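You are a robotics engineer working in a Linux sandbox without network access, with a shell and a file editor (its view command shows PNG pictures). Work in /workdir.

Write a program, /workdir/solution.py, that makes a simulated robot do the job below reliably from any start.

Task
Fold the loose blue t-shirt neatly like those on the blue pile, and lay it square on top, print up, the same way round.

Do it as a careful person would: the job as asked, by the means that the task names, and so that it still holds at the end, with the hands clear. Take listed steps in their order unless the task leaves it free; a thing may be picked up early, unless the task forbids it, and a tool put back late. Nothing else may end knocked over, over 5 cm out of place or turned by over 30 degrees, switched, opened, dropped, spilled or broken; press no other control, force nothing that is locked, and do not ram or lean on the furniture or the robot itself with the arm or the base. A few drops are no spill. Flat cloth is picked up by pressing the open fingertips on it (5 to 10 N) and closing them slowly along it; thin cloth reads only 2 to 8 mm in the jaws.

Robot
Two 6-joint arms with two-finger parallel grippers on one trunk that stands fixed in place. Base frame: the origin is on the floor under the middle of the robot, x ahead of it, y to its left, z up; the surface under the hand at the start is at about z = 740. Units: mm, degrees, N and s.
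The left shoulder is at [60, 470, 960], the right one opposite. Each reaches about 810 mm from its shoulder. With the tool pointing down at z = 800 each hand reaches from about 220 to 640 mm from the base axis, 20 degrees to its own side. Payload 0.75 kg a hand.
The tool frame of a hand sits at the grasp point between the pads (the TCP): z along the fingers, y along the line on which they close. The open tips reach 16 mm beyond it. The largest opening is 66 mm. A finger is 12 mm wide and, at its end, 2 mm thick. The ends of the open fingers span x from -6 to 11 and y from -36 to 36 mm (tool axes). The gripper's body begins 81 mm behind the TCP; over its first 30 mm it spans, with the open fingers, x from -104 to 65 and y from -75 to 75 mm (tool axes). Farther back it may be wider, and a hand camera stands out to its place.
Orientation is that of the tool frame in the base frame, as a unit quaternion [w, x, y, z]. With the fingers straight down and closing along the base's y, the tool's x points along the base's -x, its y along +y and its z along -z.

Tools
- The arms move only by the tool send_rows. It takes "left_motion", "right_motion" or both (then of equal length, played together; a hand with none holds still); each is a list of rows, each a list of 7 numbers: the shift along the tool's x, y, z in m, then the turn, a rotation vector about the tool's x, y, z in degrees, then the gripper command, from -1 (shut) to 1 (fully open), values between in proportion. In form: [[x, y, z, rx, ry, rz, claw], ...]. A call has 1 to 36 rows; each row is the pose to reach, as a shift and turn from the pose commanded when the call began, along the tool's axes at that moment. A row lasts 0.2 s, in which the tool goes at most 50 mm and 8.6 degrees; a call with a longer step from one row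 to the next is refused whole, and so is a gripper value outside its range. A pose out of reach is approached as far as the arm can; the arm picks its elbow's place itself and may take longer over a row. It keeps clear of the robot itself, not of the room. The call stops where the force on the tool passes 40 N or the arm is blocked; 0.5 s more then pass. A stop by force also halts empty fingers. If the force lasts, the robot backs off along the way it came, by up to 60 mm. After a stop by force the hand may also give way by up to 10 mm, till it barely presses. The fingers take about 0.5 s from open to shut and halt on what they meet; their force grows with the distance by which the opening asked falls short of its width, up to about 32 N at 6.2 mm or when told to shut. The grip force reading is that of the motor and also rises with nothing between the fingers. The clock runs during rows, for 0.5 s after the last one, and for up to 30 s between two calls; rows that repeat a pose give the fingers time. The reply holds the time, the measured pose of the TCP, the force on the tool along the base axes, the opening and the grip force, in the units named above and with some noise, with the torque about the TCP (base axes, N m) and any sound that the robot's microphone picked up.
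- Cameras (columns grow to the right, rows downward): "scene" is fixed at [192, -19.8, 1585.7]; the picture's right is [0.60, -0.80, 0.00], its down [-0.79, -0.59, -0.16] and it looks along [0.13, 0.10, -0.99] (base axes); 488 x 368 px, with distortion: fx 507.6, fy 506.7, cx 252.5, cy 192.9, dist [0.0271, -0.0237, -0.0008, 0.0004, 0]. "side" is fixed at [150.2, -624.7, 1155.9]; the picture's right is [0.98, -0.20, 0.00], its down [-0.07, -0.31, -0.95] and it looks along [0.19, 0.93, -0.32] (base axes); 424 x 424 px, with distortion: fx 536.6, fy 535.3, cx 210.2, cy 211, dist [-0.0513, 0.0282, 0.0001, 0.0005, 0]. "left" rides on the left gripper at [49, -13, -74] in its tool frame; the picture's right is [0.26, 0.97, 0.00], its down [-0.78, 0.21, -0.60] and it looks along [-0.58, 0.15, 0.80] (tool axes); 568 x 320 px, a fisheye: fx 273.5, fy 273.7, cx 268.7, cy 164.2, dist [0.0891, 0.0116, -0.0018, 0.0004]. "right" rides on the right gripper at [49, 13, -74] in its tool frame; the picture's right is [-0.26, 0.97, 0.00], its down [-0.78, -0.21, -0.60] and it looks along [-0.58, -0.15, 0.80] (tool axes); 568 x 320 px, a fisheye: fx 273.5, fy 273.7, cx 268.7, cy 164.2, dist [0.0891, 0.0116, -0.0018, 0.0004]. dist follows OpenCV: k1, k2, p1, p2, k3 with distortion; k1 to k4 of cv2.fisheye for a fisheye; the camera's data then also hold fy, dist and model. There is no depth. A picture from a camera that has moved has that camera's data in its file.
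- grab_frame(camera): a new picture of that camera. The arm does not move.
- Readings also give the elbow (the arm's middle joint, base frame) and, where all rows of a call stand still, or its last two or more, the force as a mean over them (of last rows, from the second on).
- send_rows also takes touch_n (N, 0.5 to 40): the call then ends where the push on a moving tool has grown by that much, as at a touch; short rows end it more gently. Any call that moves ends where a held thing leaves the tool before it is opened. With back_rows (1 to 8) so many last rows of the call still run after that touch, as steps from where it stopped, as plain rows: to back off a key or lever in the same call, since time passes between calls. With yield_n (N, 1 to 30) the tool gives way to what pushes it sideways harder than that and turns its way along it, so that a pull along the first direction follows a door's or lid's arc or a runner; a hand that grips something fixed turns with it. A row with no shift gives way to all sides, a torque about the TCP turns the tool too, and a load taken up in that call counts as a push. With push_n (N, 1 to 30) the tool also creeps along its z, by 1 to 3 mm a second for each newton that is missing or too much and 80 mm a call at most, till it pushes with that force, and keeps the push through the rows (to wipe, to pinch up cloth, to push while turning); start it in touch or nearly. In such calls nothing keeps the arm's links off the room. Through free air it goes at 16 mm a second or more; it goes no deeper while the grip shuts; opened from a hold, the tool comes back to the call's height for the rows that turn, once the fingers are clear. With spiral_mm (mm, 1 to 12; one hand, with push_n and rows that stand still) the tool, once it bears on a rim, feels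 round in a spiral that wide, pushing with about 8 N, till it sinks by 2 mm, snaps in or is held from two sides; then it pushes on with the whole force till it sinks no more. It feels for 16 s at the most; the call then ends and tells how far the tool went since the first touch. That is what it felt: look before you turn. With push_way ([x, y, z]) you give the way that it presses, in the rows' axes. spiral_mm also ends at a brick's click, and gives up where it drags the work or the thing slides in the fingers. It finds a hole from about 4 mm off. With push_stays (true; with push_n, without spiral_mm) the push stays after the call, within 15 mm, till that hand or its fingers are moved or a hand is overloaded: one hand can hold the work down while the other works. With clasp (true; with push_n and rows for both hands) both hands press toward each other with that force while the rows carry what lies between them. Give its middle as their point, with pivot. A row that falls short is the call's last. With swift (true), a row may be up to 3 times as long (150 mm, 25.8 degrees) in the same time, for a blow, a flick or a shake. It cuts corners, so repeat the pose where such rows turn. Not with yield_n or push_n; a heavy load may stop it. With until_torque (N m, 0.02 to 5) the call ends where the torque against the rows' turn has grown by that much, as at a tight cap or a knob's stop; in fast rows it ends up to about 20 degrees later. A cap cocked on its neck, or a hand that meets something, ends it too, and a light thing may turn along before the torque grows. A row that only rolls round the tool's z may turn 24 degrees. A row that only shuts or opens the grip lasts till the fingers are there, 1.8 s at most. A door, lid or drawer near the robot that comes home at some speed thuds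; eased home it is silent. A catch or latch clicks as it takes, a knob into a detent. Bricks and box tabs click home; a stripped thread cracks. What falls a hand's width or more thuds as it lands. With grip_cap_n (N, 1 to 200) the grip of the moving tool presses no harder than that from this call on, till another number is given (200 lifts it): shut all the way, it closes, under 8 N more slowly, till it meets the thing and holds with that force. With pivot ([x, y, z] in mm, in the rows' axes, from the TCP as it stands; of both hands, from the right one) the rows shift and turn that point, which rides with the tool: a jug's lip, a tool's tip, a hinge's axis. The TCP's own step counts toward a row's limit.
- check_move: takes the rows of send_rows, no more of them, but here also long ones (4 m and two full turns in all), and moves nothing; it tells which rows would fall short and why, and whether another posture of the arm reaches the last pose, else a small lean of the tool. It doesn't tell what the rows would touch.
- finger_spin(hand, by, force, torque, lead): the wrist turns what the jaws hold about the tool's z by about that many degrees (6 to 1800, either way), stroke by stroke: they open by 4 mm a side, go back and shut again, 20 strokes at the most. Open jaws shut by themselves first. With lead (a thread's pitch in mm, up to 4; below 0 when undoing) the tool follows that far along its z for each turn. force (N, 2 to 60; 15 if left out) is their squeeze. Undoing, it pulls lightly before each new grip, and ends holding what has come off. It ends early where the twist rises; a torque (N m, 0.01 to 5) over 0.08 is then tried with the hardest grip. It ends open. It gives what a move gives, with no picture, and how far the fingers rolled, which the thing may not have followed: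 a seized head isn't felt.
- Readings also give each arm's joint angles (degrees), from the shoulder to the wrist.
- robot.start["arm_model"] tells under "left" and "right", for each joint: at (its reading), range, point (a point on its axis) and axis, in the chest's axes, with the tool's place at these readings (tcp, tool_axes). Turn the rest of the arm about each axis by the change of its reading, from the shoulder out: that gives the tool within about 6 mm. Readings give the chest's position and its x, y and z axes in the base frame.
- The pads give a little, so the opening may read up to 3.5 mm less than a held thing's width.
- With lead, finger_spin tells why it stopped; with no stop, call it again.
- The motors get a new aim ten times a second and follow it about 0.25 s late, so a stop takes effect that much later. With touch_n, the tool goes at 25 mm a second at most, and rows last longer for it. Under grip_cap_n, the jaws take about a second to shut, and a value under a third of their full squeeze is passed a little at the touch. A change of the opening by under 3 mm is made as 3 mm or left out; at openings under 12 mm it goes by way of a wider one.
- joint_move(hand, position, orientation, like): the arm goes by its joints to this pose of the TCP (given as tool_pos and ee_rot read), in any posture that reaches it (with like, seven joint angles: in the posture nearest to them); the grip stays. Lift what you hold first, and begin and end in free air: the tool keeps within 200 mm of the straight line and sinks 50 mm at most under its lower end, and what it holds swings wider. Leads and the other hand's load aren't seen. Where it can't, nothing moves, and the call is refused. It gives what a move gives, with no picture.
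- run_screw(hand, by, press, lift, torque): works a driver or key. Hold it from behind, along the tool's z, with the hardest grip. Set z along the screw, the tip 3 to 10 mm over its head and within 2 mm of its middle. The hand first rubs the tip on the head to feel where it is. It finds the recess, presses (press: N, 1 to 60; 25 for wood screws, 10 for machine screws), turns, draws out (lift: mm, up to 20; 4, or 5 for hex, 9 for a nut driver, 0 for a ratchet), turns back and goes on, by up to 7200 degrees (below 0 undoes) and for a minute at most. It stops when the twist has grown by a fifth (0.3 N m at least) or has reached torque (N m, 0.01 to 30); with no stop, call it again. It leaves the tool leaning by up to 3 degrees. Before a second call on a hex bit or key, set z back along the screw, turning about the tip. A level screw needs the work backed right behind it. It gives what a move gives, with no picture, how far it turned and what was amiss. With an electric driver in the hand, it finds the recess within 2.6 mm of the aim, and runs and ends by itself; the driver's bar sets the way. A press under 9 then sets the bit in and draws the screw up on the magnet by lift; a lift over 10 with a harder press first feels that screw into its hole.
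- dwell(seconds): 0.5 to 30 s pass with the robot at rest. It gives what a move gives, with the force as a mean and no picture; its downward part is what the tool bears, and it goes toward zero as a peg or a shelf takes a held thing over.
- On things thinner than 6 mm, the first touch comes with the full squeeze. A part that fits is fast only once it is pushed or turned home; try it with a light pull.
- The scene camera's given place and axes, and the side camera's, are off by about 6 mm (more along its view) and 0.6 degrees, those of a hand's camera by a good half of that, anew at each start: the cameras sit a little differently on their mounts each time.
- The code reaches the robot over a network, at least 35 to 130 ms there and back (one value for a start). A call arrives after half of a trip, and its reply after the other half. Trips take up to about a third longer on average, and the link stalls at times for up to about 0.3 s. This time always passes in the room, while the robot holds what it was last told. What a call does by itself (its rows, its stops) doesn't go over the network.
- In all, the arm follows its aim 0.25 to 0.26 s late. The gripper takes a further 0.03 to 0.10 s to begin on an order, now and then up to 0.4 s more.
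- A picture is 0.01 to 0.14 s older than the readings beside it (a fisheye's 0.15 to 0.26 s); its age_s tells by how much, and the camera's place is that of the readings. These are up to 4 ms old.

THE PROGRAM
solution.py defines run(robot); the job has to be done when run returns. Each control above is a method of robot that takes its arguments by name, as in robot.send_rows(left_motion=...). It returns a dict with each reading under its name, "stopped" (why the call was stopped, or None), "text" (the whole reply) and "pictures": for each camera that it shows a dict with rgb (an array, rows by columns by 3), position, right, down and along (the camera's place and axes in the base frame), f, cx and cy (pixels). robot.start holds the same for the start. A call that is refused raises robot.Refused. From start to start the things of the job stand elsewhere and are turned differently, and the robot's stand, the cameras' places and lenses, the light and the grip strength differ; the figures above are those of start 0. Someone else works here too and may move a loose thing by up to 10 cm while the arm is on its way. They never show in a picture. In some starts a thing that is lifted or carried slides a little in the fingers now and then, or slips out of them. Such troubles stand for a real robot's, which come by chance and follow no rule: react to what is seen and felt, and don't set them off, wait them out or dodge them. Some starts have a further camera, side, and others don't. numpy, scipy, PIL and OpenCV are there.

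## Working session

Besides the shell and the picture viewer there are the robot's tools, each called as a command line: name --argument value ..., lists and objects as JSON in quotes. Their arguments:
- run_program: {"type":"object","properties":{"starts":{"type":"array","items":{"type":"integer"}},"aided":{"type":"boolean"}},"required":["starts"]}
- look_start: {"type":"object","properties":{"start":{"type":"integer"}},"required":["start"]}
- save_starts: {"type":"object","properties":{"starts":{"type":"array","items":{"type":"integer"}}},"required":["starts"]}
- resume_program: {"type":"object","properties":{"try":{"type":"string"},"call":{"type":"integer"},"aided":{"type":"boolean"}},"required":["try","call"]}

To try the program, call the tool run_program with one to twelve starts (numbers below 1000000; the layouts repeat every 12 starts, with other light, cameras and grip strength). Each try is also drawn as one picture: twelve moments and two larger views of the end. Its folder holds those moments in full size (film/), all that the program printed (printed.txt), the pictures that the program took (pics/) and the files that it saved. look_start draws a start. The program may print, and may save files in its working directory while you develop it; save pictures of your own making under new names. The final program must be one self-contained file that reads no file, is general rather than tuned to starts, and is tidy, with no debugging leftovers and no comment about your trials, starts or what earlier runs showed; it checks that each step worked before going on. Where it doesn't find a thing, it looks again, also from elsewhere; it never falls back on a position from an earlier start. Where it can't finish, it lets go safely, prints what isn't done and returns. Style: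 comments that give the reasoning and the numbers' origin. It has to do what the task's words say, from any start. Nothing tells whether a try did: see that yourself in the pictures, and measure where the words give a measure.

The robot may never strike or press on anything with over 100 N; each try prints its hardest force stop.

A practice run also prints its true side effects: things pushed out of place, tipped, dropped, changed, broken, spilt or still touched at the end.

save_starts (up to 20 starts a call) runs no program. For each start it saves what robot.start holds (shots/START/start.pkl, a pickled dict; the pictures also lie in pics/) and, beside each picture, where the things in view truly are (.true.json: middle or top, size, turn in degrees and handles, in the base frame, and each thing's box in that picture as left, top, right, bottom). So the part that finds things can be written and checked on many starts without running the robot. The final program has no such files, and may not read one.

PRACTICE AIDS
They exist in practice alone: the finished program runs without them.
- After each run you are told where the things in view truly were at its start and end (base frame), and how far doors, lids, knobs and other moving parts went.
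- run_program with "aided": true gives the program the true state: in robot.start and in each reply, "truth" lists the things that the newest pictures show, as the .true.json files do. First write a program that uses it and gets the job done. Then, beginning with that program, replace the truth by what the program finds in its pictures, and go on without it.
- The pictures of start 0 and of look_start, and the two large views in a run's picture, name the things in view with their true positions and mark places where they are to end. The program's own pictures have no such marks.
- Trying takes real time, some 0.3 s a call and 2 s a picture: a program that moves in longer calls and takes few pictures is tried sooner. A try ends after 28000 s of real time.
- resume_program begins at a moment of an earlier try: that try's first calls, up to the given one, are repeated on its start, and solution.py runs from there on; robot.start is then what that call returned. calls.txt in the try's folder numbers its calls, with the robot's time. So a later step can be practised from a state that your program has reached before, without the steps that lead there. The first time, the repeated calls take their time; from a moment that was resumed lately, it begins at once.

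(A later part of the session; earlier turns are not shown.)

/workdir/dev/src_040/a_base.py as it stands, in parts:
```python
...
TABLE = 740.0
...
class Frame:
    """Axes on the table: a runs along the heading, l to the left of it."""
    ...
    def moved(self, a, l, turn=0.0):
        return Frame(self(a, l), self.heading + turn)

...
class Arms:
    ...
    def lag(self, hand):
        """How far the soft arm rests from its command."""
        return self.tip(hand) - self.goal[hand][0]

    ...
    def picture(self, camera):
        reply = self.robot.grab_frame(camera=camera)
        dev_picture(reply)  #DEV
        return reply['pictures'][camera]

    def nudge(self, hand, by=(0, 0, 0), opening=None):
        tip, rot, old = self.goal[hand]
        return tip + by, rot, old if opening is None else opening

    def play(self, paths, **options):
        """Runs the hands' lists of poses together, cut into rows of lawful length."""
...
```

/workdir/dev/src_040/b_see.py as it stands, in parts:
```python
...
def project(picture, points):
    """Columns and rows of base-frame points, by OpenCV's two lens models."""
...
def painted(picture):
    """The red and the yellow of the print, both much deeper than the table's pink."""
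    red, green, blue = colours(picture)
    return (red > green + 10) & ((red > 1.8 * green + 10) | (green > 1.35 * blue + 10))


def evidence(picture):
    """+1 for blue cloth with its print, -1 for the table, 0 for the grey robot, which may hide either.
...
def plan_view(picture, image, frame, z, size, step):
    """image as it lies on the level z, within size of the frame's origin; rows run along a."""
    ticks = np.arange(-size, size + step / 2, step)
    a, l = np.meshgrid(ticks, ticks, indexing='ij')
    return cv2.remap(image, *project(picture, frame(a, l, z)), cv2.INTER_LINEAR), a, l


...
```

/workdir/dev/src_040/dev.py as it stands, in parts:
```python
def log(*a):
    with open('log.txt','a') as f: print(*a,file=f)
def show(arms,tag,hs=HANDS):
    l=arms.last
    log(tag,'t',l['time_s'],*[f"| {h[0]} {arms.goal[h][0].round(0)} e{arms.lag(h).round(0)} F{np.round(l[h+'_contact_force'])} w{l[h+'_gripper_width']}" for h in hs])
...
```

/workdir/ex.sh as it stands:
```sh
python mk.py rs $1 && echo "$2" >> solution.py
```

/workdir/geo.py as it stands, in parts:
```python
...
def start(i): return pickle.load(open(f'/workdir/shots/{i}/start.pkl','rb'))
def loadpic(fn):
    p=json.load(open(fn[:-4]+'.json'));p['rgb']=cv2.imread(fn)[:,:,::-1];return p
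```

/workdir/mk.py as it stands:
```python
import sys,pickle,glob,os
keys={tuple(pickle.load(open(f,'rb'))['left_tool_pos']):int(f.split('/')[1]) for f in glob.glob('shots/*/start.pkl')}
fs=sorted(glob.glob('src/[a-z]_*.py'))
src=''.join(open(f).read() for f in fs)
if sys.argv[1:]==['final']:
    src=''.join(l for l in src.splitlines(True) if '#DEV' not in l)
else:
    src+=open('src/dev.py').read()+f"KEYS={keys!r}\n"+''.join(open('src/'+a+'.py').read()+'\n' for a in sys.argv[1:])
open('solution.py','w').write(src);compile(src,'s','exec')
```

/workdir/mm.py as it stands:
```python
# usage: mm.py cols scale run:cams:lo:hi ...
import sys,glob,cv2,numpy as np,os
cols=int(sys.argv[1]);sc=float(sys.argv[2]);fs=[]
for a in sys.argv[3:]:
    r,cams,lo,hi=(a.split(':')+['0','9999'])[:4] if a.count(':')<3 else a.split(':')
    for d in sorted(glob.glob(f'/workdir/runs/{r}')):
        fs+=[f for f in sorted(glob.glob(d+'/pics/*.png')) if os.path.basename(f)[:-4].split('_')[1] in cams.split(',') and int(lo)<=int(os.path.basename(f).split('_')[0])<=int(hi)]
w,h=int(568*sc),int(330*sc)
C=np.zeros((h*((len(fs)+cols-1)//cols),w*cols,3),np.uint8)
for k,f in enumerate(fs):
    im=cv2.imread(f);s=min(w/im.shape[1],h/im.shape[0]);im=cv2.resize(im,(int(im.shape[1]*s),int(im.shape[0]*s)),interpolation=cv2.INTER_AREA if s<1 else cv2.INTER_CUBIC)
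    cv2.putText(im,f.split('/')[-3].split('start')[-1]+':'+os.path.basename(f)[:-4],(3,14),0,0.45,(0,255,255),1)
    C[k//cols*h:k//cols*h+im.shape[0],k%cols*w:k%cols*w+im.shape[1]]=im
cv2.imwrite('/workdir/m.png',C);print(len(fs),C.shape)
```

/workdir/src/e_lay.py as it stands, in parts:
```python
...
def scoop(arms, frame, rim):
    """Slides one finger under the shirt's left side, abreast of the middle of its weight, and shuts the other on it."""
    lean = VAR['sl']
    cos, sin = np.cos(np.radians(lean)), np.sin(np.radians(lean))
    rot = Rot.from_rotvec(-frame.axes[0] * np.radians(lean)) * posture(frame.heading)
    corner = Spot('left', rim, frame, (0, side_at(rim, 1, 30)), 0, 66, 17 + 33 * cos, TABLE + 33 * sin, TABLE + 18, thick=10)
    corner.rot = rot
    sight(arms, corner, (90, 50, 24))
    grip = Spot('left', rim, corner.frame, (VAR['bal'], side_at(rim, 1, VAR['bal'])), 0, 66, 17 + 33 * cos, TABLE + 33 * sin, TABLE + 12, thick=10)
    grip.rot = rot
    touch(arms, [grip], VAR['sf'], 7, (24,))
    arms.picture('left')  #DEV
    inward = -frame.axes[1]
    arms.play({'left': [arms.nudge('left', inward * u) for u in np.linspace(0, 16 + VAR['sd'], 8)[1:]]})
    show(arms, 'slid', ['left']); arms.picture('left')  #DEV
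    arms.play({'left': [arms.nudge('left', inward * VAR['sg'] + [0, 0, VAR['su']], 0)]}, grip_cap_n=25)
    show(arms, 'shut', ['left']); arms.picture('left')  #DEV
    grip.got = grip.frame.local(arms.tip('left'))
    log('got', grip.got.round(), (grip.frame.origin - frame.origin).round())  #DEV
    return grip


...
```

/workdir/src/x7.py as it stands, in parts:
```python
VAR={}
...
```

resume_program --try "045_start5" --call 98 --aided true

```text
start 5: the program ran to its end; ended at 134 s after 9 calls; force stops 1, the hardest at 40 N; side effects: none; picture: runs/057_start5/film.png
truly, at the start (base frame, mm): blue t-shirt middle [446.0, -66.0, 742.0], its own corners (two of the hem, then the upper outer ends) [[228.0, -250.0, 742.0], [202.0, 82.0, 742.0], [541.0, 194.0, 743.0], [580.0, -308.0, 743.0]], the middle of its top edge [648.0, -50.0, 742.0], 100% lying open; folded blue t-shirt middle [395.0, 393.0, 792.0], turned -90.0 degrees
truly, at the end (base frame, mm): blue t-shirt middle [364.0, 59.0, 756.0], its own corners (two of the hem, then the upper outer ends) [[473.0, 140.0, 750.0], [479.0, -13.0, 746.0], [359.0, 74.0, 745.0], [382.0, 47.0, 750.0]], the middle of its top edge [452.0, 64.0, 746.0], 25% lying open; folded blue t-shirt middle [407.0, 392.0, 771.0], turned -89.0 degrees; folded blue t-shirt middle [395.0, 393.0, 792.0], turned -90.0 degrees; folded blue t-shirt middle [399.0, 396.0, 750.0], turned -92.0 degrees
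a move was stopped: stopped in row 3 (left hand): the force on the tool passed its limit at 40 N (the readings are from after the stop); the commanded pose is now the measured one
```

```bash
cd /workdir; grep -vE "TRUTH|MARK" runs/057*/log.txt| cut -c1-220 | tail -n +2;  python mm.py 4 0.7 057_start5:left:8:200
```

```text
packet [276.  53.] 3.5 0.95 [226. 200.]
  look left [-7.  5.] 0 0.97 lag [4. 5. 4.] tilt 55.0 az 0 rise 0
  look left [  1. -11.] -6 0.99 lag [ 5. 10.  3.] tilt 55.0 az 0 rise 0
down t 132.4 | l [352. 138. 760.] e[4. 9. 9.] F[-9. 12. 18.] w64.8
  miss left [ 3. -1.]
STOPPED time_s: 133.6 ; left_tool_pos: [363.0, 156.1, 778.2] ; left_ee_rot: [0.018, -0.04, 0.887, -0.46] ; left_contact_force: [1.7, -0.5, 0.8] ; left_torque: [0.34, 0.07, 0.04] ; left_gripper_width: 65.4 ; left_grasp_fo
TROUBLE a move was stopped: stopped in row 3 (left hand): the force on the tool passed its limit at 40 N (the readings are from after the stop); the commanded pose is now the measured one
3 (230, 1588, 3)
```

View /workdir/m.png

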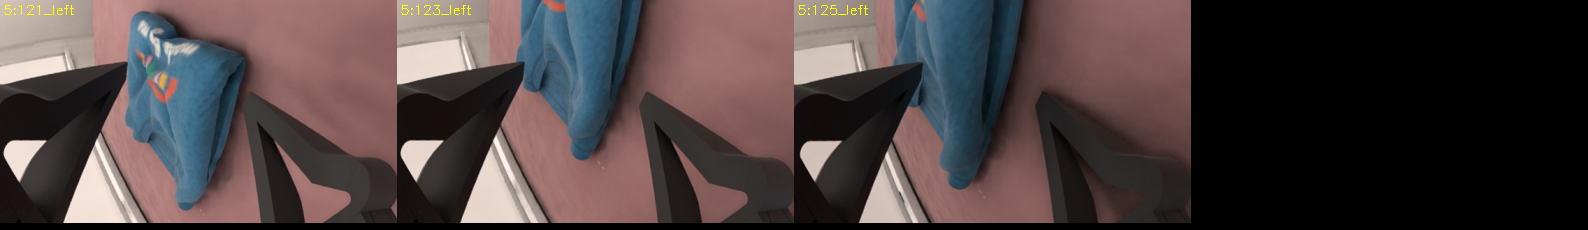

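```bash
cd /workdir && python - <<'E'
s=open('src/e_lay.py').read()
s=s.replace("""    arms.play({'left': [arms.nudge('left', inward * u) for u in np.linspace(0, 16 + VAR['sd'], 8)[1:]]})
""","""    arms.play({'left': [arms.nudge('left', (0, 0, arms.lag('left')[2] - VAR['sz']))]}); show(arms, 'eased', ['left'])
    for _ in range(3):
        arms.play({'left': [arms.nudge('left', inward * u) for u in np.linspace(0, (16 + VAR['sd']) / 3, 4)[1:]]}); show(arms, 'slide', ['left']); arms.picture('left')
""").replace("show(arms, 'slid', ['left']); arms.picture('left')  #DEV","pass  #DEV")
open('src/e_lay.py','w').write(s)
E
sh ex.sh x7 "OVER=dict(bal=95,sl=55,sf=9,sz=2,sd=44,sg=10,su=4,fa=66,po=44,pb=26,pg=0,pe=14,pz=14,way=[(0,-250,-30,0,40,0,0),(20,-220,-32,0,20,0,0),(30,-200,-35,0,0,0,0),(0,-160,-37,0,0,0,0),(0,-140,10,0,0,0,0),(0,-120,45,0,0,0,1),(0,-95,62,0,10,0,0),(0,-60,62,0,20,0,0),(0,-10,48,0,35,0,0),(0,35,30,0,50,0,0),(0,65,18,0,55,0,1)])"
```

```text
(no output)
```

resume_program --try "045_start5" --call 98 --aided true

```text
start 5: the program ran to its end; ended at 170 s after 42 calls; force stops 0; side effects: none; picture: runs/058_start5/film.png
truly, at the start (base frame, mm): blue t-shirt middle [446.0, -66.0, 742.0], its own corners (two of the hem, then the upper outer ends) [[228.0, -250.0, 742.0], [202.0, 82.0, 742.0], [541.0, 194.0, 743.0], [580.0, -308.0, 743.0]], the middle of its top edge [648.0, -50.0, 742.0], 100% lying open; folded blue t-shirt middle [395.0, 393.0, 792.0], turned -90.0 degrees
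truly, at the end (base frame, mm): blue t-shirt middle [378.0, 405.0, 815.0], its own corners (two of the hem, then the upper outer ends) [[497.0, 435.0, 808.0], [492.0, 311.0, 807.0], [374.0, 420.0, 807.0], [403.0, 402.0, 816.0]], the middle of its top edge [463.0, 417.0, 820.0], 30% lying open; folded blue t-shirt middle [394.0, 393.0, 792.0], turned -90.0 degrees; folded blue t-shirt middle [407.0, 392.0, 771.0], turned -89.0 degrees; folded blue t-shirt middle [399.0, 396.0, 750.0], turned -92.0 degrees
```

```bash
cd /workdir; grep -vE "TRUTH|MARK" runs/058*/log.txt| cut -c1-220 | tail -n +2;  python mm.py 4 0.7 058_start5:left:125:200
```

```text
packet [276.  53.] 3.5 0.95 [226. 200.]
  look left [-6.  5.] 0 0.97 lag [7. 5. 5.] tilt 55.0 az 0 rise 0
  look left [  1. -10.] -6 0.99 lag [ 5. 10.  3.] tilt 55.0 az 0 rise 0
down t 132.3 | l [354. 138. 760.] e[4. 9. 9.] F[-11.  12.  18.] w64.8
  miss left [ 3. -0.]
eased t 133.1 | l [354. 138. 767.] e[4. 9. 2.] F[-6.  5.  5.] w65.0
slide t 134.3 | l [355. 118. 767.] e[2. 7. 4.] F[-6.  5.  5.] w65.9
slide t 135.5 | l [356.  98. 767.] e[2. 7. 4.] F[-7.  4.  6.] w65.9
slide t 136.7 | l [357.  78. 767.] e[ 6. 13.  2.] F[-6. 10.  9.] w65.9
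shut t 138.2 | l [358.  68. 771.] e[ 2.  9. -0.] F[-6.  4.  3.] w12.0
got [91. 25.] [-6. -5.  0.]
TR pinched tip [  75. -304.] -32 [(173, -248, -54), (192, -400, -56), (165, -324, -56)] [[-8, -417], [200, -412], [174, -237], [-3, -254]]
PILE pivot [395.0, 393.0, 792.0] 0.0
TR (0, -120, 45) tip [ 161. -114.] 42 [(229, -80, -22), (255, -196, -56), (248, -131, 2)] [[260, -210], [250, -61], [96, -60], [58, -180]]
TR (0, 65, 18) tip [158.  65.] 25 [(255, 35, -18), (234, -83, -31), (246, 27, 11)] [[246, -106], [231, 116], [82, 105], [60, -62]]
TR over tip [149. -28.] 226 [(256, 38, -23), (234, -83, -31), (248, 27, 6)] [[246, -106], [229, 116], [79, 106], [59, -63]]
  look left [ 6. 26.] 0 0.98 lag [5. 4. 7.] tilt 0.0 az -90.0 rise 0
  look left [ 7. -2.] 10 0.97 lag [4. 4. 3.] tilt 0.0 az -90.0 rise 0
frame [13.15388366 24.4739728   0.        ]
  look left [1. 0.] 0 0.93 lag [6. 4. 8.] tilt 0.0 az -90.0 rise 0
down t 159.5 | l [350. 402. 795.] e[ 8.  2. 12.] F[-1. -0. 13.] w43.7
  miss left [-0.  1.]
shut t 161.2 | l [350. 402. 795.] e[ 9.  3. 11.] F[ 0.  0. 10.] w4.9
TR fold tip [86. 23.] 4 [(258, 38, -21), (233, -83, -31), (241, 25, 6)] [[246, -107], [222, 122], [69, 97], [56, -55]]
TR drawn tip [34. 27.] 24 [(225, 48, 6), (215, -76, 5), (189, 28, 18)] [[211, -106], [237, 79], [19, 102], [12, -58]]
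PILE end [394.0, 393.0, 792.0] 0.0
16 (920, 1588, 3)
```

View /workdir/m.png

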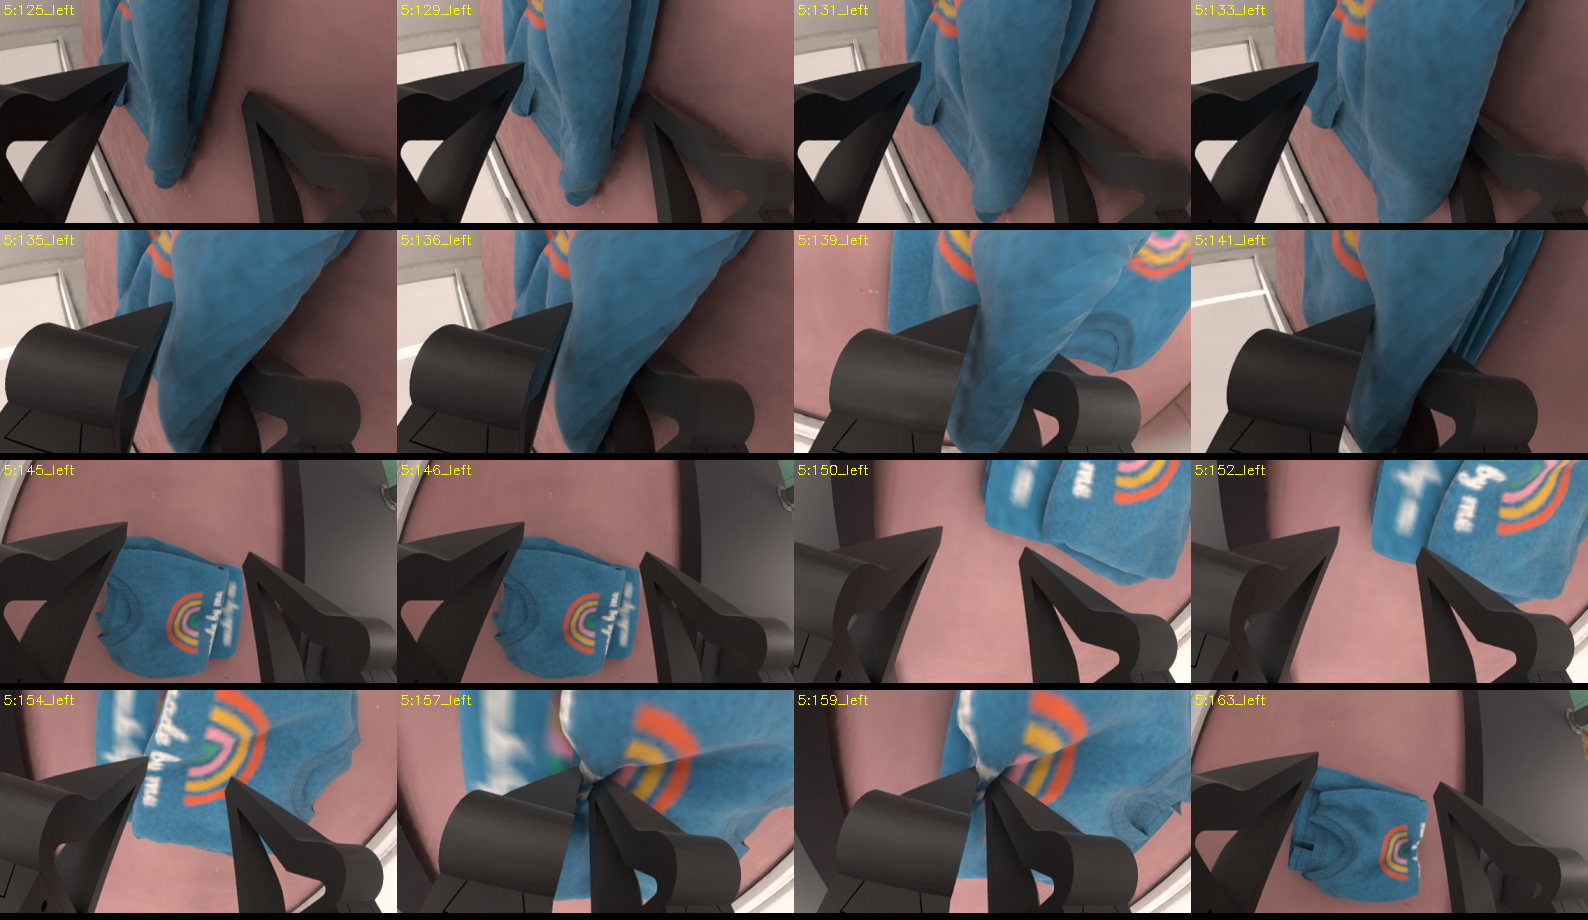

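```bash
cd /workdir && grep -l "left the tool" runs/*/log.txt runs/*/printed.txt 2>/dev/null; for f in $(grep -l "left the tool" runs/*/log.txt); do echo == $f; grep -B4 "STOPPED" $f | cut -c1-200 | tail -6; grep -o "stopped[^;]*;" $f | head -3; done; echo; grep -h TROUBLE runs/0[2-5]*/log.txt | cut -c1-110 | sort | uniq -c; ls runs | wc -l; grep -c "STOP in shut" runs/*/log.txt | grep -v ":0"; grep -c MISS runs/0[2-5]*/log.txt | grep -v ":0"
```

```text
runs/029_start5/log.txt
runs/008_start7/printed.txt
runs/029_start5/printed.txt
== runs/029_start5/log.txt
stopped: stopped in row 5 (right hand): the held thing left the tool;

      1 TROUBLE a move was stopped: stopped in row 1 (left hand): the force on the tool passed its limit at 40 N (the 
      1 TROUBLE a move was stopped: stopped in row 3 (left hand): the force on the tool passed its limit at 40 N (the 
      2 TROUBLE a move was stopped: stopped in row 4 (left hand): the force on the tool passed its limit at 40 N (the 
      2 TROUBLE a move was stopped: stopped in row 5 (left hand): the force on the tool passed its limit at 40 N (the 
      1 TROUBLE a move was stopped: stopped in row 5 (right hand): the held thing left the tool; the commanded pose is
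      8 TROUBLE a place to grip is out of reach
      5 TROUBLE the cloth could not be aimed at
      2 TROUBLE the cloth could not be pinched
     10 TROUBLE the cloth is not where it was seen
179
runs/056_start5/log.txt:2
runs/020_start3/log.txt:3
runs/025_start6/log.txt:1
runs/026_start6/log.txt:1
runs/028_start6/log.txt:1
runs/029_start5/log.txt:1
runs/056_start5/log.txt:1
```

```bash
cd /workdir && cut -c1-200 runs/029_start5/log.txt | tail -14; grep -B6 -A3 "left the tool" runs/008_start7/printed.txt | cut -c1-300; ls runs/029_start5/pics | tail; grep -c . runs/029_start5/calls.txt
```

```text
  miss left [-10.   2.]
  look right [-13.  -6.] 2 0.96 lag [ 5.  3. 12.] tilt 38.0 az 45.0 rise 2
  miss right [-15.  -5.]
down t 72.6 | r [612. -91. 732.] e[ 3.  2. 14.] F[-9. -5. 12.] w39.6
  look right [-1.  3.] 10 0.93 lag [ 3.  2. 14.] tilt 38.0 az 45.0 rise 2
  miss right [0. 4.]
shut t 78.2 | l [609.  84. 733.] e[  1. -13.  14.] F[-3.  1.  9.] w3.4 | r [612. -91. 732.] e[ 2.  8. 14.] F[-3. -1. 10.] w0.0
MISS ['right']
  look right [-3. -5.] -6 0.93 lag [ -3.  -4. -15.] tilt 38.0 az 45.0 rise 2
down t 82.9 | r [614. -87. 730.] e[ 4.  4. 16.] F[-9. -7. 14.] w40.2
  look right [2. 0.] -6 0.93 lag [ 4.  4. 16.] tilt 38.0 az 45.0 rise 2
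  miss right [-4. -7.]
shut t 84.8 | r [614. -87. 730.] e[ 1. 11. 16.] F[-10.  -4.  12.] w1.5
TROUBLE a move was stopped: stopped in row 5 (right hand): the held thing left the tool; the commanded pose is now the measured one
{'name': 'blue t-shirt', 'centre': [419.0, 46.0, 744.0], 'corners': [[189.0, -32.0, 742.0], [623.0, -54.0, 742.0], [562.0, 274.0, 743.0], [215.0, 226.0, 742.0]], 'top_z': 770.0, 'own_corners': [[191.0, 15.0, 755.0], [215.0, 226.0, 742.0], [571.0, 266.0, 742.0], [460.0, -191.0, 742.0]], 'lies_open': 
H 39 (np.float64(45.0), np.int64(100), np.int64(40)) S (np.float64(2.0), np.int64(-30), np.int64(2))
near t 28.3  | r [249. 196. 762.] e[3. 4. 5.] F[ -4. -12.  17.] w24.1 0.4 | l [582. 189. 764.] e[ 0. -0. -3.] F[ 2. -1.  2.] w24.1 0.1
down t 29.0  | r [249. 196. 762.] e[3. 4. 5.] F[ -6. -13.  16.] w24.1 0.1 | l [582. 189. 757.] e[ 1. -1.  1.] F[ 4. -1.  7.] w24.1 0.0
down t 29.8  | r [249. 196. 762.] e[3. 4. 5.] F[ -4. -12.  16.] w24.1 0.5 | l [582. 189. 752.] e[ 2. -1.  6.] F[-8.  5. 12.] w24.1 0.0
shut t 31.8  | r [249. 196. 762.] e[2. 6. 5.] F[ 2.  5. 13.] w0.0 25.9 | l [582. 189. 752.] e[ 3. -2.  6.] F[12. -6. 13.] w1.5 33.2
STOP stopped in row 4 (left hand): the held thing left the tool; the commanded pose is now the measured one []
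mid t 33.5 stopped in row 4 (left hand): the held thing left the tool; the commanded pose is now the measured one | l [573. 180. 778.] e[0. 0. 0.] F[12. -8. -1.] w0.0 25.8 | r [250. 177. 768.] e[0. 0. 0.] F[-0. -1.  0.] w0.0 25.7
end t 36.1  | l [569.  53. 774.] e[4. 2. 8.] F[-7.  6.  4.] w0.0 26.2 | r [241.  68. 772.] e[-1.  9. 21.] F[ 2.  4. 11.] w0.0 25.3
{'name': 'blue t-shirt', 'centre': [420.0, 51.0, 745.0], 'corners': [[448.0, -195.0, 743.0], [620.0, -44.0, 742.0], [566.0, 271.0, 742.0], [218.0, 178.0, 742.0]], 'top_z': 770.0, 'own_corners': [[192.0, 21.0, 755.0], [218.0, 178.0, 742.0], [574.0, 261.0, 741.0], [460.0, -191.0, 742.0]], 'lies_open':
062_left.json
062_left.png
063_right.json
063_right.png
067_right.json
067_right.png
072_right.json
072_right.png
076_right.json
076_right.png
69
```

```bash
cd /workdir && python - <<'E'
import pickle,glob,numpy as np
exec(open('src/a_base.py').read());exec(open('src/b_see.py').read())
xs=np.array([250,350,450,550,650])
for k in range(20):
    p=pickle.load(open(f'shots/{k}/start.pkl','rb'))['pictures']['scene'];h,w=p['rgb'].shape[:2]
    ys=np.arange(-600,700,5);o=[]
    for x in xs:
        u,v=project(p,np.c_[ys*0+x,ys,ys*0+750.]);ok=(u>0)&(u<w)&(v>0)&(v<h);o.append((ys[ok].min(),ys[ok].max()) if ok.any() else None)
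    print(k,(w,h),np.round(p['position']),[tuple(map(int,t)) if t else t for t in o])
E
```

```text
0 (488, 368) [ 192.  -20. 1586.] [(-335, 570), (-365, 575), (-305, 440), (-240, 310), (-175, 175)]
1 (488, 368) [ 127.  -30. 1563.] [(-300, 550), (-320, 630), (-280, 655), (-235, 485), (-195, 315)]
2 (488, 368) [ 147.  -13. 1565.] [(-225, 525), (-315, 600), (-280, 670), (-245, 665), (-215, 470)]
3 (488, 368) [ 113.   27. 1566.] [(-375, 410), (-405, 410), (-430, 410), (-460, 415), (-485, 415)]
4 (488, 368) [  76. -139. 1543.] [(-275, 480), (-385, 570), (-350, 660), (-320, 655), (-285, 485)]
5 (488, 368) [  42.  -55. 1541.] [(-425, 340), (-445, 360), (-465, 380), (-480, 400), (-500, 420)]
6 (488, 368) [ 153. -166. 1566.] [(-150, 620), (-255, 695), (-355, 695), (-305, 600), (-235, 500)]
7 (488, 368) [ 198.   27. 1598.] [(-240, 695), (-350, 630), (-275, 515), (-200, 405), (-125, 290)]
8 (488, 368) [ 130.   38. 1582.] [(-345, 445), (-360, 460), (-375, 470), (-385, 480), (-400, 490)]
9 (488, 368) [ 119. -180. 1541.] [(-165, 675), (-260, 695), (-340, 680), (-275, 585), (-205, 485)]
10 (488, 368) [  70.   69. 1530.] [(-320, 425), (-350, 435), (-385, 445), (-415, 455), (-450, 465)]
11 (488, 368) [ 151.   -6. 1580.] [(-410, 385), (-435, 385), (-460, 380), (-485, 375), (-370, 370)]
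12 (488, 368) [ 246.    3. 1595.] [(-365, 540), (-405, 610), (-355, 640), (-310, 465), (-260, 295)]
13 (488, 368) [  48.  -88. 1530.] [(-255, 495), (-335, 570), (-310, 650), (-285, 695), (-265, 635)]
14 (488, 368) [ 199.  -79. 1556.] [(-150, 660), (-240, 650), (-325, 560), (-245, 465), (-160, 375)]
15 (488, 368) [ 531.   14. 1542.] [(-395, 405), (-375, 385), (-360, 365), None, None]
16 (488, 368) [ 127.   41. 1573.] [(-480, 365), (-550, 370), (-600, 335), (-475, 300), (-285, 265)]
17 (488, 368) [  33.  -44. 1569.] [(-485, 320), (-525, 325), (-560, 325), (-600, 330), (-600, 330)]
18 (488, 368) [ 144.   56. 1587.] [(-365, 445), (-395, 440), (-425, 435), (-455, 425), (-410, 420)]
19 (488, 368) [ 106.  154. 1547.] [(-505, 215), (-600, 345), (-600, 375), (-580, 325), (-450, 275)]
```

```bash
cd /workdir && python - <<'E'
import pickle,cv2,numpy as np
ims=[]
for k in (15,19,6,14,16,17):
    s=pickle.load(open(f'shots/{k}/start.pkl','rb'));p=s['pictures']['scene'];im=np.ascontiguousarray(p['rgb'][:,:,::-1]);cv2.putText(im,str(k),(3,14),0,0.5,(0,255,255),1);ims.append(im);print(k,list(s['pictures']),np.round(p['along'],2),np.round(p['right'],2),p['f'])
cv2.imwrite('m.png',np.vstack([np.hstack(ims[:3]),np.hstack(ims[3:])]))
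E
```

```text
15 ['scene', 'right', 'left', 'side'] [-0.38  0.01 -0.92] [0.01 1.   0.  ] 507.6
19 ['scene', 'right', 'left', 'side'] [ 0.33 -0.25 -0.91] [-0.61 -0.79  0.  ] 507.6
6 ['scene', 'right', 'left', 'side'] [ 0.29  0.29 -0.91] [ 0.7  -0.71  0.  ] 507.6
14 ['scene', 'right', 'left', 'side'] [ 0.21  0.22 -0.95] [ 0.73 -0.68  0.  ] 507.6
16 ['scene', 'right', 'left', 'side'] [ 0.25 -0.13 -0.96] [-0.46 -0.89  0.  ] 507.6
17 ['scene', 'right', 'left', 'side'] [ 0.42 -0.07 -0.9 ] [-0.18 -0.98  0.  ] 507.6
```

View /workdir/m.png

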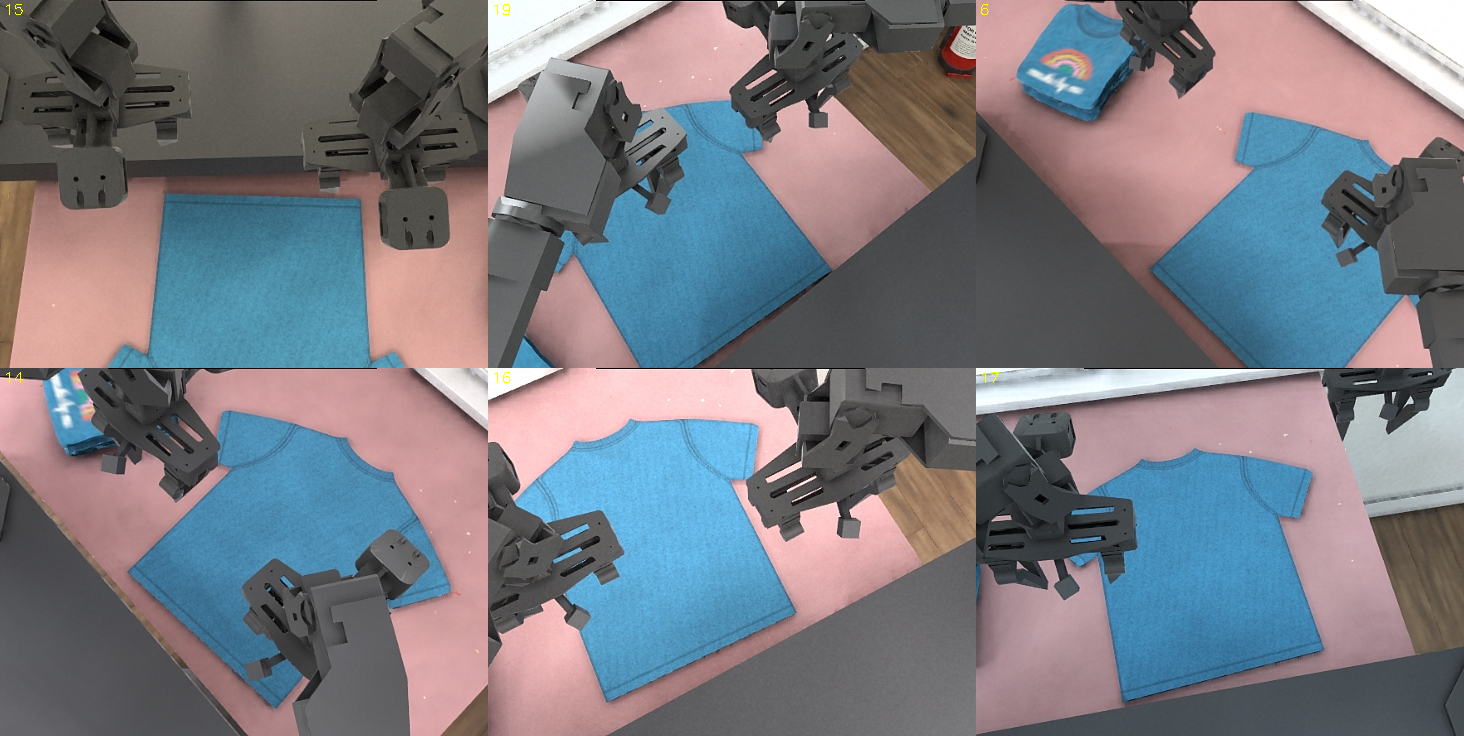

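save_starts --starts '[20,21,22,23,24,25,26,27,28,29,30,31,32,33,34,35,36,37,38,39]'

```text
shots/20: start.pkl, pics/000_scene.true.json, pics/000_right.true.json, pics/000_left.true.json, pics/000_side.true.json
shots/21: start.pkl, pics/000_scene.true.json, pics/000_right.true.json, pics/000_left.true.json, pics/000_side.true.json
shots/22: start.pkl, pics/000_scene.true.json, pics/000_right.true.json, pics/000_left.true.json, pics/000_side.true.json
shots/23: start.pkl, pics/000_scene.true.json, pics/000_right.true.json, pics/000_left.true.json, pics/000_side.true.json
shots/24: start.pkl, pics/000_scene.true.json, pics/000_right.true.json, pics/000_left.true.json, pics/000_side.true.json
shots/25: start.pkl, pics/000_scene.true.json, pics/000_right.true.json, pics/000_left.true.json, pics/000_side.true.json
shots/26: start.pkl, pics/000_scene.true.json, pics/000_right.true.json, pics/000_left.true.json, pics/000_side.true.json
shots/27: start.pkl, pics/000_scene.true.json, pics/000_right.true.json, pics/000_left.true.json, pics/000_side.true.json
shots/28: start.pkl, pics/000_scene.true.json, pics/000_right.true.json, pics/000_left.true.json, pics/000_side.true.json
shots/29: start.pkl, pics/000_scene.true.json, pics/000_right.true.json, pics/000_left.true.json, pics/000_side.true.json
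shots/30: start.pkl, pics/000_scene.true.json, pics/000_right.true.json, pics/000_left.true.json, pics/000_side.true.json
shots/31: start.pkl, pics/000_scene.true.json, pics/000_right.true.json, pics/000_left.true.json, pics/000_side.true.json
shots/32: start.pkl, pics/000_scene.true.json, pics/000_right.true.json, pics/000_left.true.json, pics/000_side.true.json
shots/33: start.pkl, pics/000_scene.true.json, pics/000_right.true.json, pics/000_left.true.json, pics/000_side.true.json
shots/34: start.pkl, pics/000_scene.true.json, pics/000_right.true.json, pics/000_left.true.json, pics/000_side.true.json
shots/35: start.pkl, pics/000_scene.true.json, pics/000_right.true.json, pics/000_left.true.json, pics/000_side.true.json
shots/36: start.pkl, pics/000_scene.true.json, pics/000_right.true.json, pics/000_left.true.json, pics/000_side.true.json
shots/37: start.pkl, pics/000_scene.true.json, pics/000_right.true.json, pics/000_left.true.json, pics/000_side.true.json
shots/38: start.pkl, pics/000_scene.true.json, pics/000_right.true.json, pics/000_left.true.json, pics/000_side.true.json
shots/39: start.pkl, pics/000_scene.true.json, pics/000_right.true.json, pics/000_left.true.json, pics/000_side.true.json
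```

save_starts --starts '[40,41,42,43,44,45,46,47,48,49,50,51,52,53,54,55,56,57,58,59]'

```text
shots/40: start.pkl, pics/000_scene.true.json, pics/000_right.true.json, pics/000_left.true.json, pics/000_side.true.json
shots/41: start.pkl, pics/000_scene.true.json, pics/000_right.true.json, pics/000_left.true.json, pics/000_side.true.json
shots/42: start.pkl, pics/000_scene.true.json, pics/000_right.true.json, pics/000_left.true.json, pics/000_side.true.json
shots/43: start.pkl, pics/000_scene.true.json, pics/000_right.true.json, pics/000_left.true.json, pics/000_side.true.json
shots/44: start.pkl, pics/000_scene.true.json, pics/000_right.true.json, pics/000_left.true.json, pics/000_side.true.json
shots/45: start.pkl, pics/000_scene.true.json, pics/000_right.true.json, pics/000_left.true.json, pics/000_side.true.json
shots/46: start.pkl, pics/000_scene.true.json, pics/000_right.true.json, pics/000_left.true.json, pics/000_side.true.json
shots/47: start.pkl, pics/000_scene.true.json, pics/000_right.true.json, pics/000_left.true.json, pics/000_side.true.json
shots/48: start.pkl, pics/000_scene.true.json, pics/000_right.true.json, pics/000_left.true.json, pics/000_side.true.json
shots/49: start.pkl, pics/000_scene.true.json, pics/000_right.true.json, pics/000_left.true.json, pics/000_side.true.json
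shots/50: start.pkl, pics/000_scene.true.json, pics/000_right.true.json, pics/000_left.true.json, pics/000_side.true.json
shots/51: start.pkl, pics/000_scene.true.json, pics/000_right.true.json, pics/000_left.true.json, pics/000_side.true.json
shots/52: start.pkl, pics/000_scene.true.json, pics/000_right.true.json, pics/000_left.true.json, pics/000_side.true.json
shots/53: start.pkl, pics/000_scene.true.json, pics/000_right.true.json, pics/000_left.true.json, pics/000_side.true.json
shots/54: start.pkl, pics/000_scene.true.json, pics/000_right.true.json, pics/000_left.true.json, pics/000_side.true.json
shots/55: start.pkl, pics/000_scene.true.json, pics/000_right.true.json, pics/000_left.true.json, pics/000_side.true.json
shots/56: start.pkl, pics/000_scene.true.json, pics/000_right.true.json, pics/000_left.true.json, pics/000_side.true.json
shots/57: start.pkl, pics/000_scene.true.json, pics/000_right.true.json, pics/000_left.true.json, pics/000_side.true.json
shots/58: start.pkl, pics/000_scene.true.json, pics/000_right.true.json, pics/000_left.true.json, pics/000_side.true.json
shots/59: start.pkl, pics/000_scene.true.json, pics/000_right.true.json, pics/000_left.true.json, pics/000_side.true.json
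```

save_starts --starts '[60,61,62,63,64,65,66,67,68,69,70,71,72,73,74,75,76,77,78,79]'

```text
shots/60: start.pkl, pics/000_scene.true.json, pics/000_right.true.json, pics/000_left.true.json, pics/000_side.true.json
shots/61: start.pkl, pics/000_scene.true.json, pics/000_right.true.json, pics/000_left.true.json, pics/000_side.true.json
shots/62: start.pkl, pics/000_scene.true.json, pics/000_right.true.json, pics/000_left.true.json, pics/000_side.true.json
shots/63: start.pkl, pics/000_scene.true.json, pics/000_right.true.json, pics/000_left.true.json, pics/000_side.true.json
shots/64: start.pkl, pics/000_scene.true.json, pics/000_right.true.json, pics/000_left.true.json, pics/000_side.true.json
shots/65: start.pkl, pics/000_scene.true.json, pics/000_right.true.json, pics/000_left.true.json, pics/000_side.true.json
shots/66: start.pkl, pics/000_scene.true.json, pics/000_right.true.json, pics/000_left.true.json, pics/000_side.true.json
shots/67: start.pkl, pics/000_scene.true.json, pics/000_right.true.json, pics/000_left.true.json, pics/000_side.true.json
shots/68: start.pkl, pics/000_scene.true.json, pics/000_right.true.json, pics/000_left.true.json, pics/000_side.true.json
shots/69: start.pkl, pics/000_scene.true.json, pics/000_right.true.json, pics/000_left.true.json, pics/000_side.true.json
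shots/70: start.pkl, pics/000_scene.true.json, pics/000_right.true.json, pics/000_left.true.json, pics/000_side.true.json
shots/71: start.pkl, pics/000_scene.true.json, pics/000_right.true.json, pics/000_left.true.json, pics/000_side.true.json
shots/72: start.pkl, pics/000_scene.true.json, pics/000_right.true.json, pics/000_left.true.json, pics/000_side.true.json
shots/73: start.pkl, pics/000_scene.true.json, pics/000_right.true.json, pics/000_left.true.json, pics/000_side.true.json
shots/74: start.pkl, pics/000_scene.true.json, pics/000_right.true.json, pics/000_left.true.json, pics/000_side.true.json
shots/75: start.pkl, pics/000_scene.true.json, pics/000_right.true.json, pics/000_left.true.json, pics/000_side.true.json
shots/76: start.pkl, pics/000_scene.true.json, pics/000_right.true.json, pics/000_left.true.json, pics/000_side.true.json
shots/77: start.pkl, pics/000_scene.true.json, pics/000_right.true.json, pics/000_left.true.json, pics/000_side.true.json
shots/78: start.pkl, pics/000_scene.true.json, pics/000_right.true.json, pics/000_left.true.json, pics/000_side.true.json
shots/79: start.pkl, pics/000_scene.true.json, pics/000_right.true.json, pics/000_left.true.json, pics/000_side.true.json
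```

save_starts --starts '[80,81,82,83,84,85,86,87,88,89,90,91,92,93,94,95,96,97,98,99]'

```text
shots/80: start.pkl, pics/000_scene.true.json, pics/000_right.true.json, pics/000_left.true.json, pics/000_side.true.json
shots/81: start.pkl, pics/000_scene.true.json, pics/000_right.true.json, pics/000_left.true.json, pics/000_side.true.json
shots/82: start.pkl, pics/000_scene.true.json, pics/000_right.true.json, pics/000_left.true.json, pics/000_side.true.json
shots/83: start.pkl, pics/000_scene.true.json, pics/000_right.true.json, pics/000_left.true.json, pics/000_side.true.json
shots/84: start.pkl, pics/000_scene.true.json, pics/000_right.true.json, pics/000_left.true.json, pics/000_side.true.json
shots/85: start.pkl, pics/000_scene.true.json, pics/000_right.true.json, pics/000_left.true.json, pics/000_side.true.json
shots/86: start.pkl, pics/000_scene.true.json, pics/000_right.true.json, pics/000_left.true.json, pics/000_side.true.json
shots/87: start.pkl, pics/000_scene.true.json, pics/000_right.true.json, pics/000_left.true.json, pics/000_side.true.json
shots/88: start.pkl, pics/000_scene.true.json, pics/000_right.true.json, pics/000_left.true.json, pics/000_side.true.json
shots/89: start.pkl, pics/000_scene.true.json, pics/000_right.true.json, pics/000_left.true.json, pics/000_side.true.json
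shots/90: start.pkl, pics/000_scene.true.json, pics/000_right.true.json, pics/000_left.true.json, pics/000_side.true.json
shots/91: start.pkl, pics/000_scene.true.json, pics/000_right.true.json, pics/000_left.true.json, pics/000_side.true.json
shots/92: start.pkl, pics/000_scene.true.json, pics/000_right.true.json, pics/000_left.true.json, pics/000_side.true.json
shots/93: start.pkl, pics/000_scene.true.json, pics/000_right.true.json, pics/000_left.true.json, pics/000_side.true.json
shots/94: start.pkl, pics/000_scene.true.json, pics/000_right.true.json, pics/000_left.true.json, pics/000_side.true.json
shots/95: start.pkl, pics/000_scene.true.json, pics/000_right.true.json, pics/000_left.true.json, pics/000_side.true.json
shots/96: start.pkl, pics/000_scene.true.json, pics/000_right.true.json, pics/000_left.true.json, pics/000_side.true.json
shots/97: start.pkl, pics/000_scene.true.json, pics/000_right.true.json, pics/000_left.true.json, pics/000_side.true.json
shots/98: start.pkl, pics/000_scene.true.json, pics/000_right.true.json, pics/000_left.true.json, pics/000_side.true.json
shots/99: start.pkl, pics/000_scene.true.json, pics/000_right.true.json, pics/000_left.true.json, pics/000_side.true.json
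```

```bash
cd /workdir && python - <<'E'
import pickle,glob,numpy as np,cv2
exec(open('src/a_base.py').read());exec(open('src/b_see.py').read())
X,Y=np.meshgrid(np.arange(200,661,10),np.arange(-130,131,10),indexing='ij')
rows=[]
for k in range(100):
    s=pickle.load(open(f'shots/{k}/start.pkl','rb'));p=s['pictures']['scene'];h,w=p['rgb'].shape[:2]
    u,v=project(p,np.stack([X,Y,X*0+750.],-1));ok=(u>0)&(u<w)&(v>0)&(v<h)
    rows.append((ok.mean(),k,np.round(p['position']).tolist(),np.round(p['along'],2).tolist(),'side' in s['pictures'],X[ok.all(axis=1),0].min() if ok.all(axis=1).any() else None,X[ok.all(axis=1),0].max()))
rows.sort()
for r in rows[:24]:print(round(r[0],2),*r[1:])
print(sum(r[4] for r in rows),'have side; cams x>300:',[(r[1],r[2][0]) for r in rows if r[2][0]>300])
E
```

```text
0.62 15 [531.0, 14.0, 1542.0] [-0.38, 0.01, -0.92] True 200 480
0.62 89 [524.0, -23.0, 1549.0] [-0.36, -0.04, -0.93] True 200 470
0.62 42 [542.0, 6.0, 1554.0] [-0.38, -0.07, -0.92] True 200 460
0.66 54 [527.0, -31.0, 1553.0] [-0.35, 0.09, -0.93] True 200 470
0.68 67 [472.0, 34.0, 1562.0] [-0.26, -0.16, -0.95] True 200 430
0.69 39 [357.0, -6.0, 1586.0] [-0.14, 0.02, -0.99] True 200 500
0.69 48 [417.0, 28.0, 1583.0] [-0.21, -0.05, -0.98] True 200 490
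0.69 74 [578.0, -83.0, 1545.0] [-0.38, 0.2, -0.9] True 200 450
0.7 28 [503.0, -117.0, 1562.0] [-0.32, 0.19, -0.93] True 200 440
0.7 94 [523.0, 52.0, 1549.0] [-0.33, -0.01, -0.95] True 200 520
0.72 27 [490.0, -145.0, 1538.0] [-0.3, 0.25, -0.92] True 200 420
0.73 41 [360.0, -59.0, 1586.0] [-0.14, 0.04, -0.99] True 200 500
0.75 78 [474.0, 160.0, 1570.0] [-0.29, -0.26, -0.92] True 200 430
0.8 22 [387.0, 41.0, 1578.0] [-0.11, -0.01, -0.99] True 200 560
0.86 52 [387.0, -165.0, 1586.0] [-0.18, 0.27, -0.95] True 200 440
0.9 43 [332.0, 50.0, 1586.0] [-0.08, -0.09, -0.99] True 200 500
0.99 34 [259.0, -26.0, 1570.0] [0.17, 0.16, -0.97] True 250 660
0.99 82 [179.0, -25.0, 1578.0] [0.25, 0.18, -0.95] True 240 660
0.99 96 [247.0, 15.0, 1602.0] [0.08, 0.01, -1.0] True 200 640
0.99 50 [84.0, -27.0, 1541.0] [0.4, 0.17, -0.9] True 230 660
0.99 86 [358.0, -67.0, 1581.0] [-0.05, 0.16, -0.99] True 200 610
1.0 6 [153.0, -166.0, 1566.0] [0.29, 0.29, -0.91] True 230 660
1.0 14 [199.0, -79.0, 1556.0] [0.21, 0.22, -0.95] True 230 660
1.0 32 [143.0, -225.0, 1538.0] [0.29, 0.37, -0.88] True 230 660
100 have side; cams x>300: [(15, 531.0), (89, 524.0), (42, 542.0), (54, 527.0), (67, 472.0), (39, 357.0), (48, 417.0), (74, 578.0), (28, 503.0), (94, 523.0), (27, 490.0), (41, 360.0), (78, 474.0), (22, 387.0), (52, 387.0), (43, 332.0), (86, 358.0)]
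```

```bash
cd /workdir && cp -r src dev/src_058 && python - <<'E'
import glob,re,cv2,numpy as np
from geo import *
exec(open('src/a_base.py').read());exec(open('src/b_see.py').read())
def mean_shape(tag,pat,mid,z):
    acc=[];ap=[]
    for r in sorted(glob.glob('runs/045*')+glob.glob('runs/03[4-9]*')):
        L=open(r+'/log.txt').read()
        m=re.search(r'MARK %s (\d+)'%tag,L)
        if not m:continue
        q=re.findall(pat+r' \[ *(\S+) +(\S+) *\] (\S+)',L[:m.start()])
        if not q:continue
        x,y,h=map(float,q[-1]);F=Frame((x,y),h)
        sc=sorted(glob.glob(r+'/pics/*scene.png'));p=loadpic(sc[int(m.group(1))])
        s,a,l=plan_view(p,evidence(p),F.moved(mid,0),z,250,1);acc.append(s>0)
        if tag=='half':
            s,a,l=plan_view(p,painted(p).astype('f4'),F.moved(mid,0),TABLE+28,130,1);k=s>.5;t=np.percentile(a[k],98);ap.append((r[5:],round(t+mid),round(l[k&(a>t-25)].mean()),k.sum()))
    print(len(acc),ap);return np.mean(acc,0)
A=mean_shape('drawn','strip',220,748);B=mean_shape('half','packet',110,754)
for M,mid in((A,220),(B,110)):
    S=(M+M[:,::-1])/2>.5
    print('end',[(l,int(np.nonzero(S[:,250+l])[0].max()-250+mid)) for l in(0,15,25,40,53,60,68,78,85,89) if S[:,250+l].any()])
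    print('start',[(l,int(np.nonzero(S[:,250+l])[0].min()-250+mid)) for l in(0,40,68,78,85) if S[:,250+l].any()])
    print('w',[(a,int(np.nonzero(S[250+a-mid])[0].max()-250)) for a in range(10,2*mid-10,25) if S[250+a-mid].any()])
cv2.imwrite('m.png',(np.hstack([A,B])[::-1,::-1]*255).astype('u1'))
E
```

```text
6 []Traceback (most recent call last):
  File "<stdin>", line 18, in <module>
  File "<stdin>", line 16, in mean_shape
    return _quantile_unchecked(
        a, q, axis, out, overwrite_input, method, keepdims, weights)
    return _ureduce(a,
                    func=_quantile_ureduce_func,
    ...<5 lines>...
                    overwrite_input=overwrite_input,
                    method=method)
    r = func(a, **kwargs)
    result = _quantile(arr,
                       quantiles=q,
    ...<2 lines>...
                       out=out,
                       weights=wgt)
    slices_having_nans = np.isnan(arr[-1, ...])
                                  ~~~^^^^^^^^^
IndexError: index -1 is out of bounds for axis 0 with size 0
```

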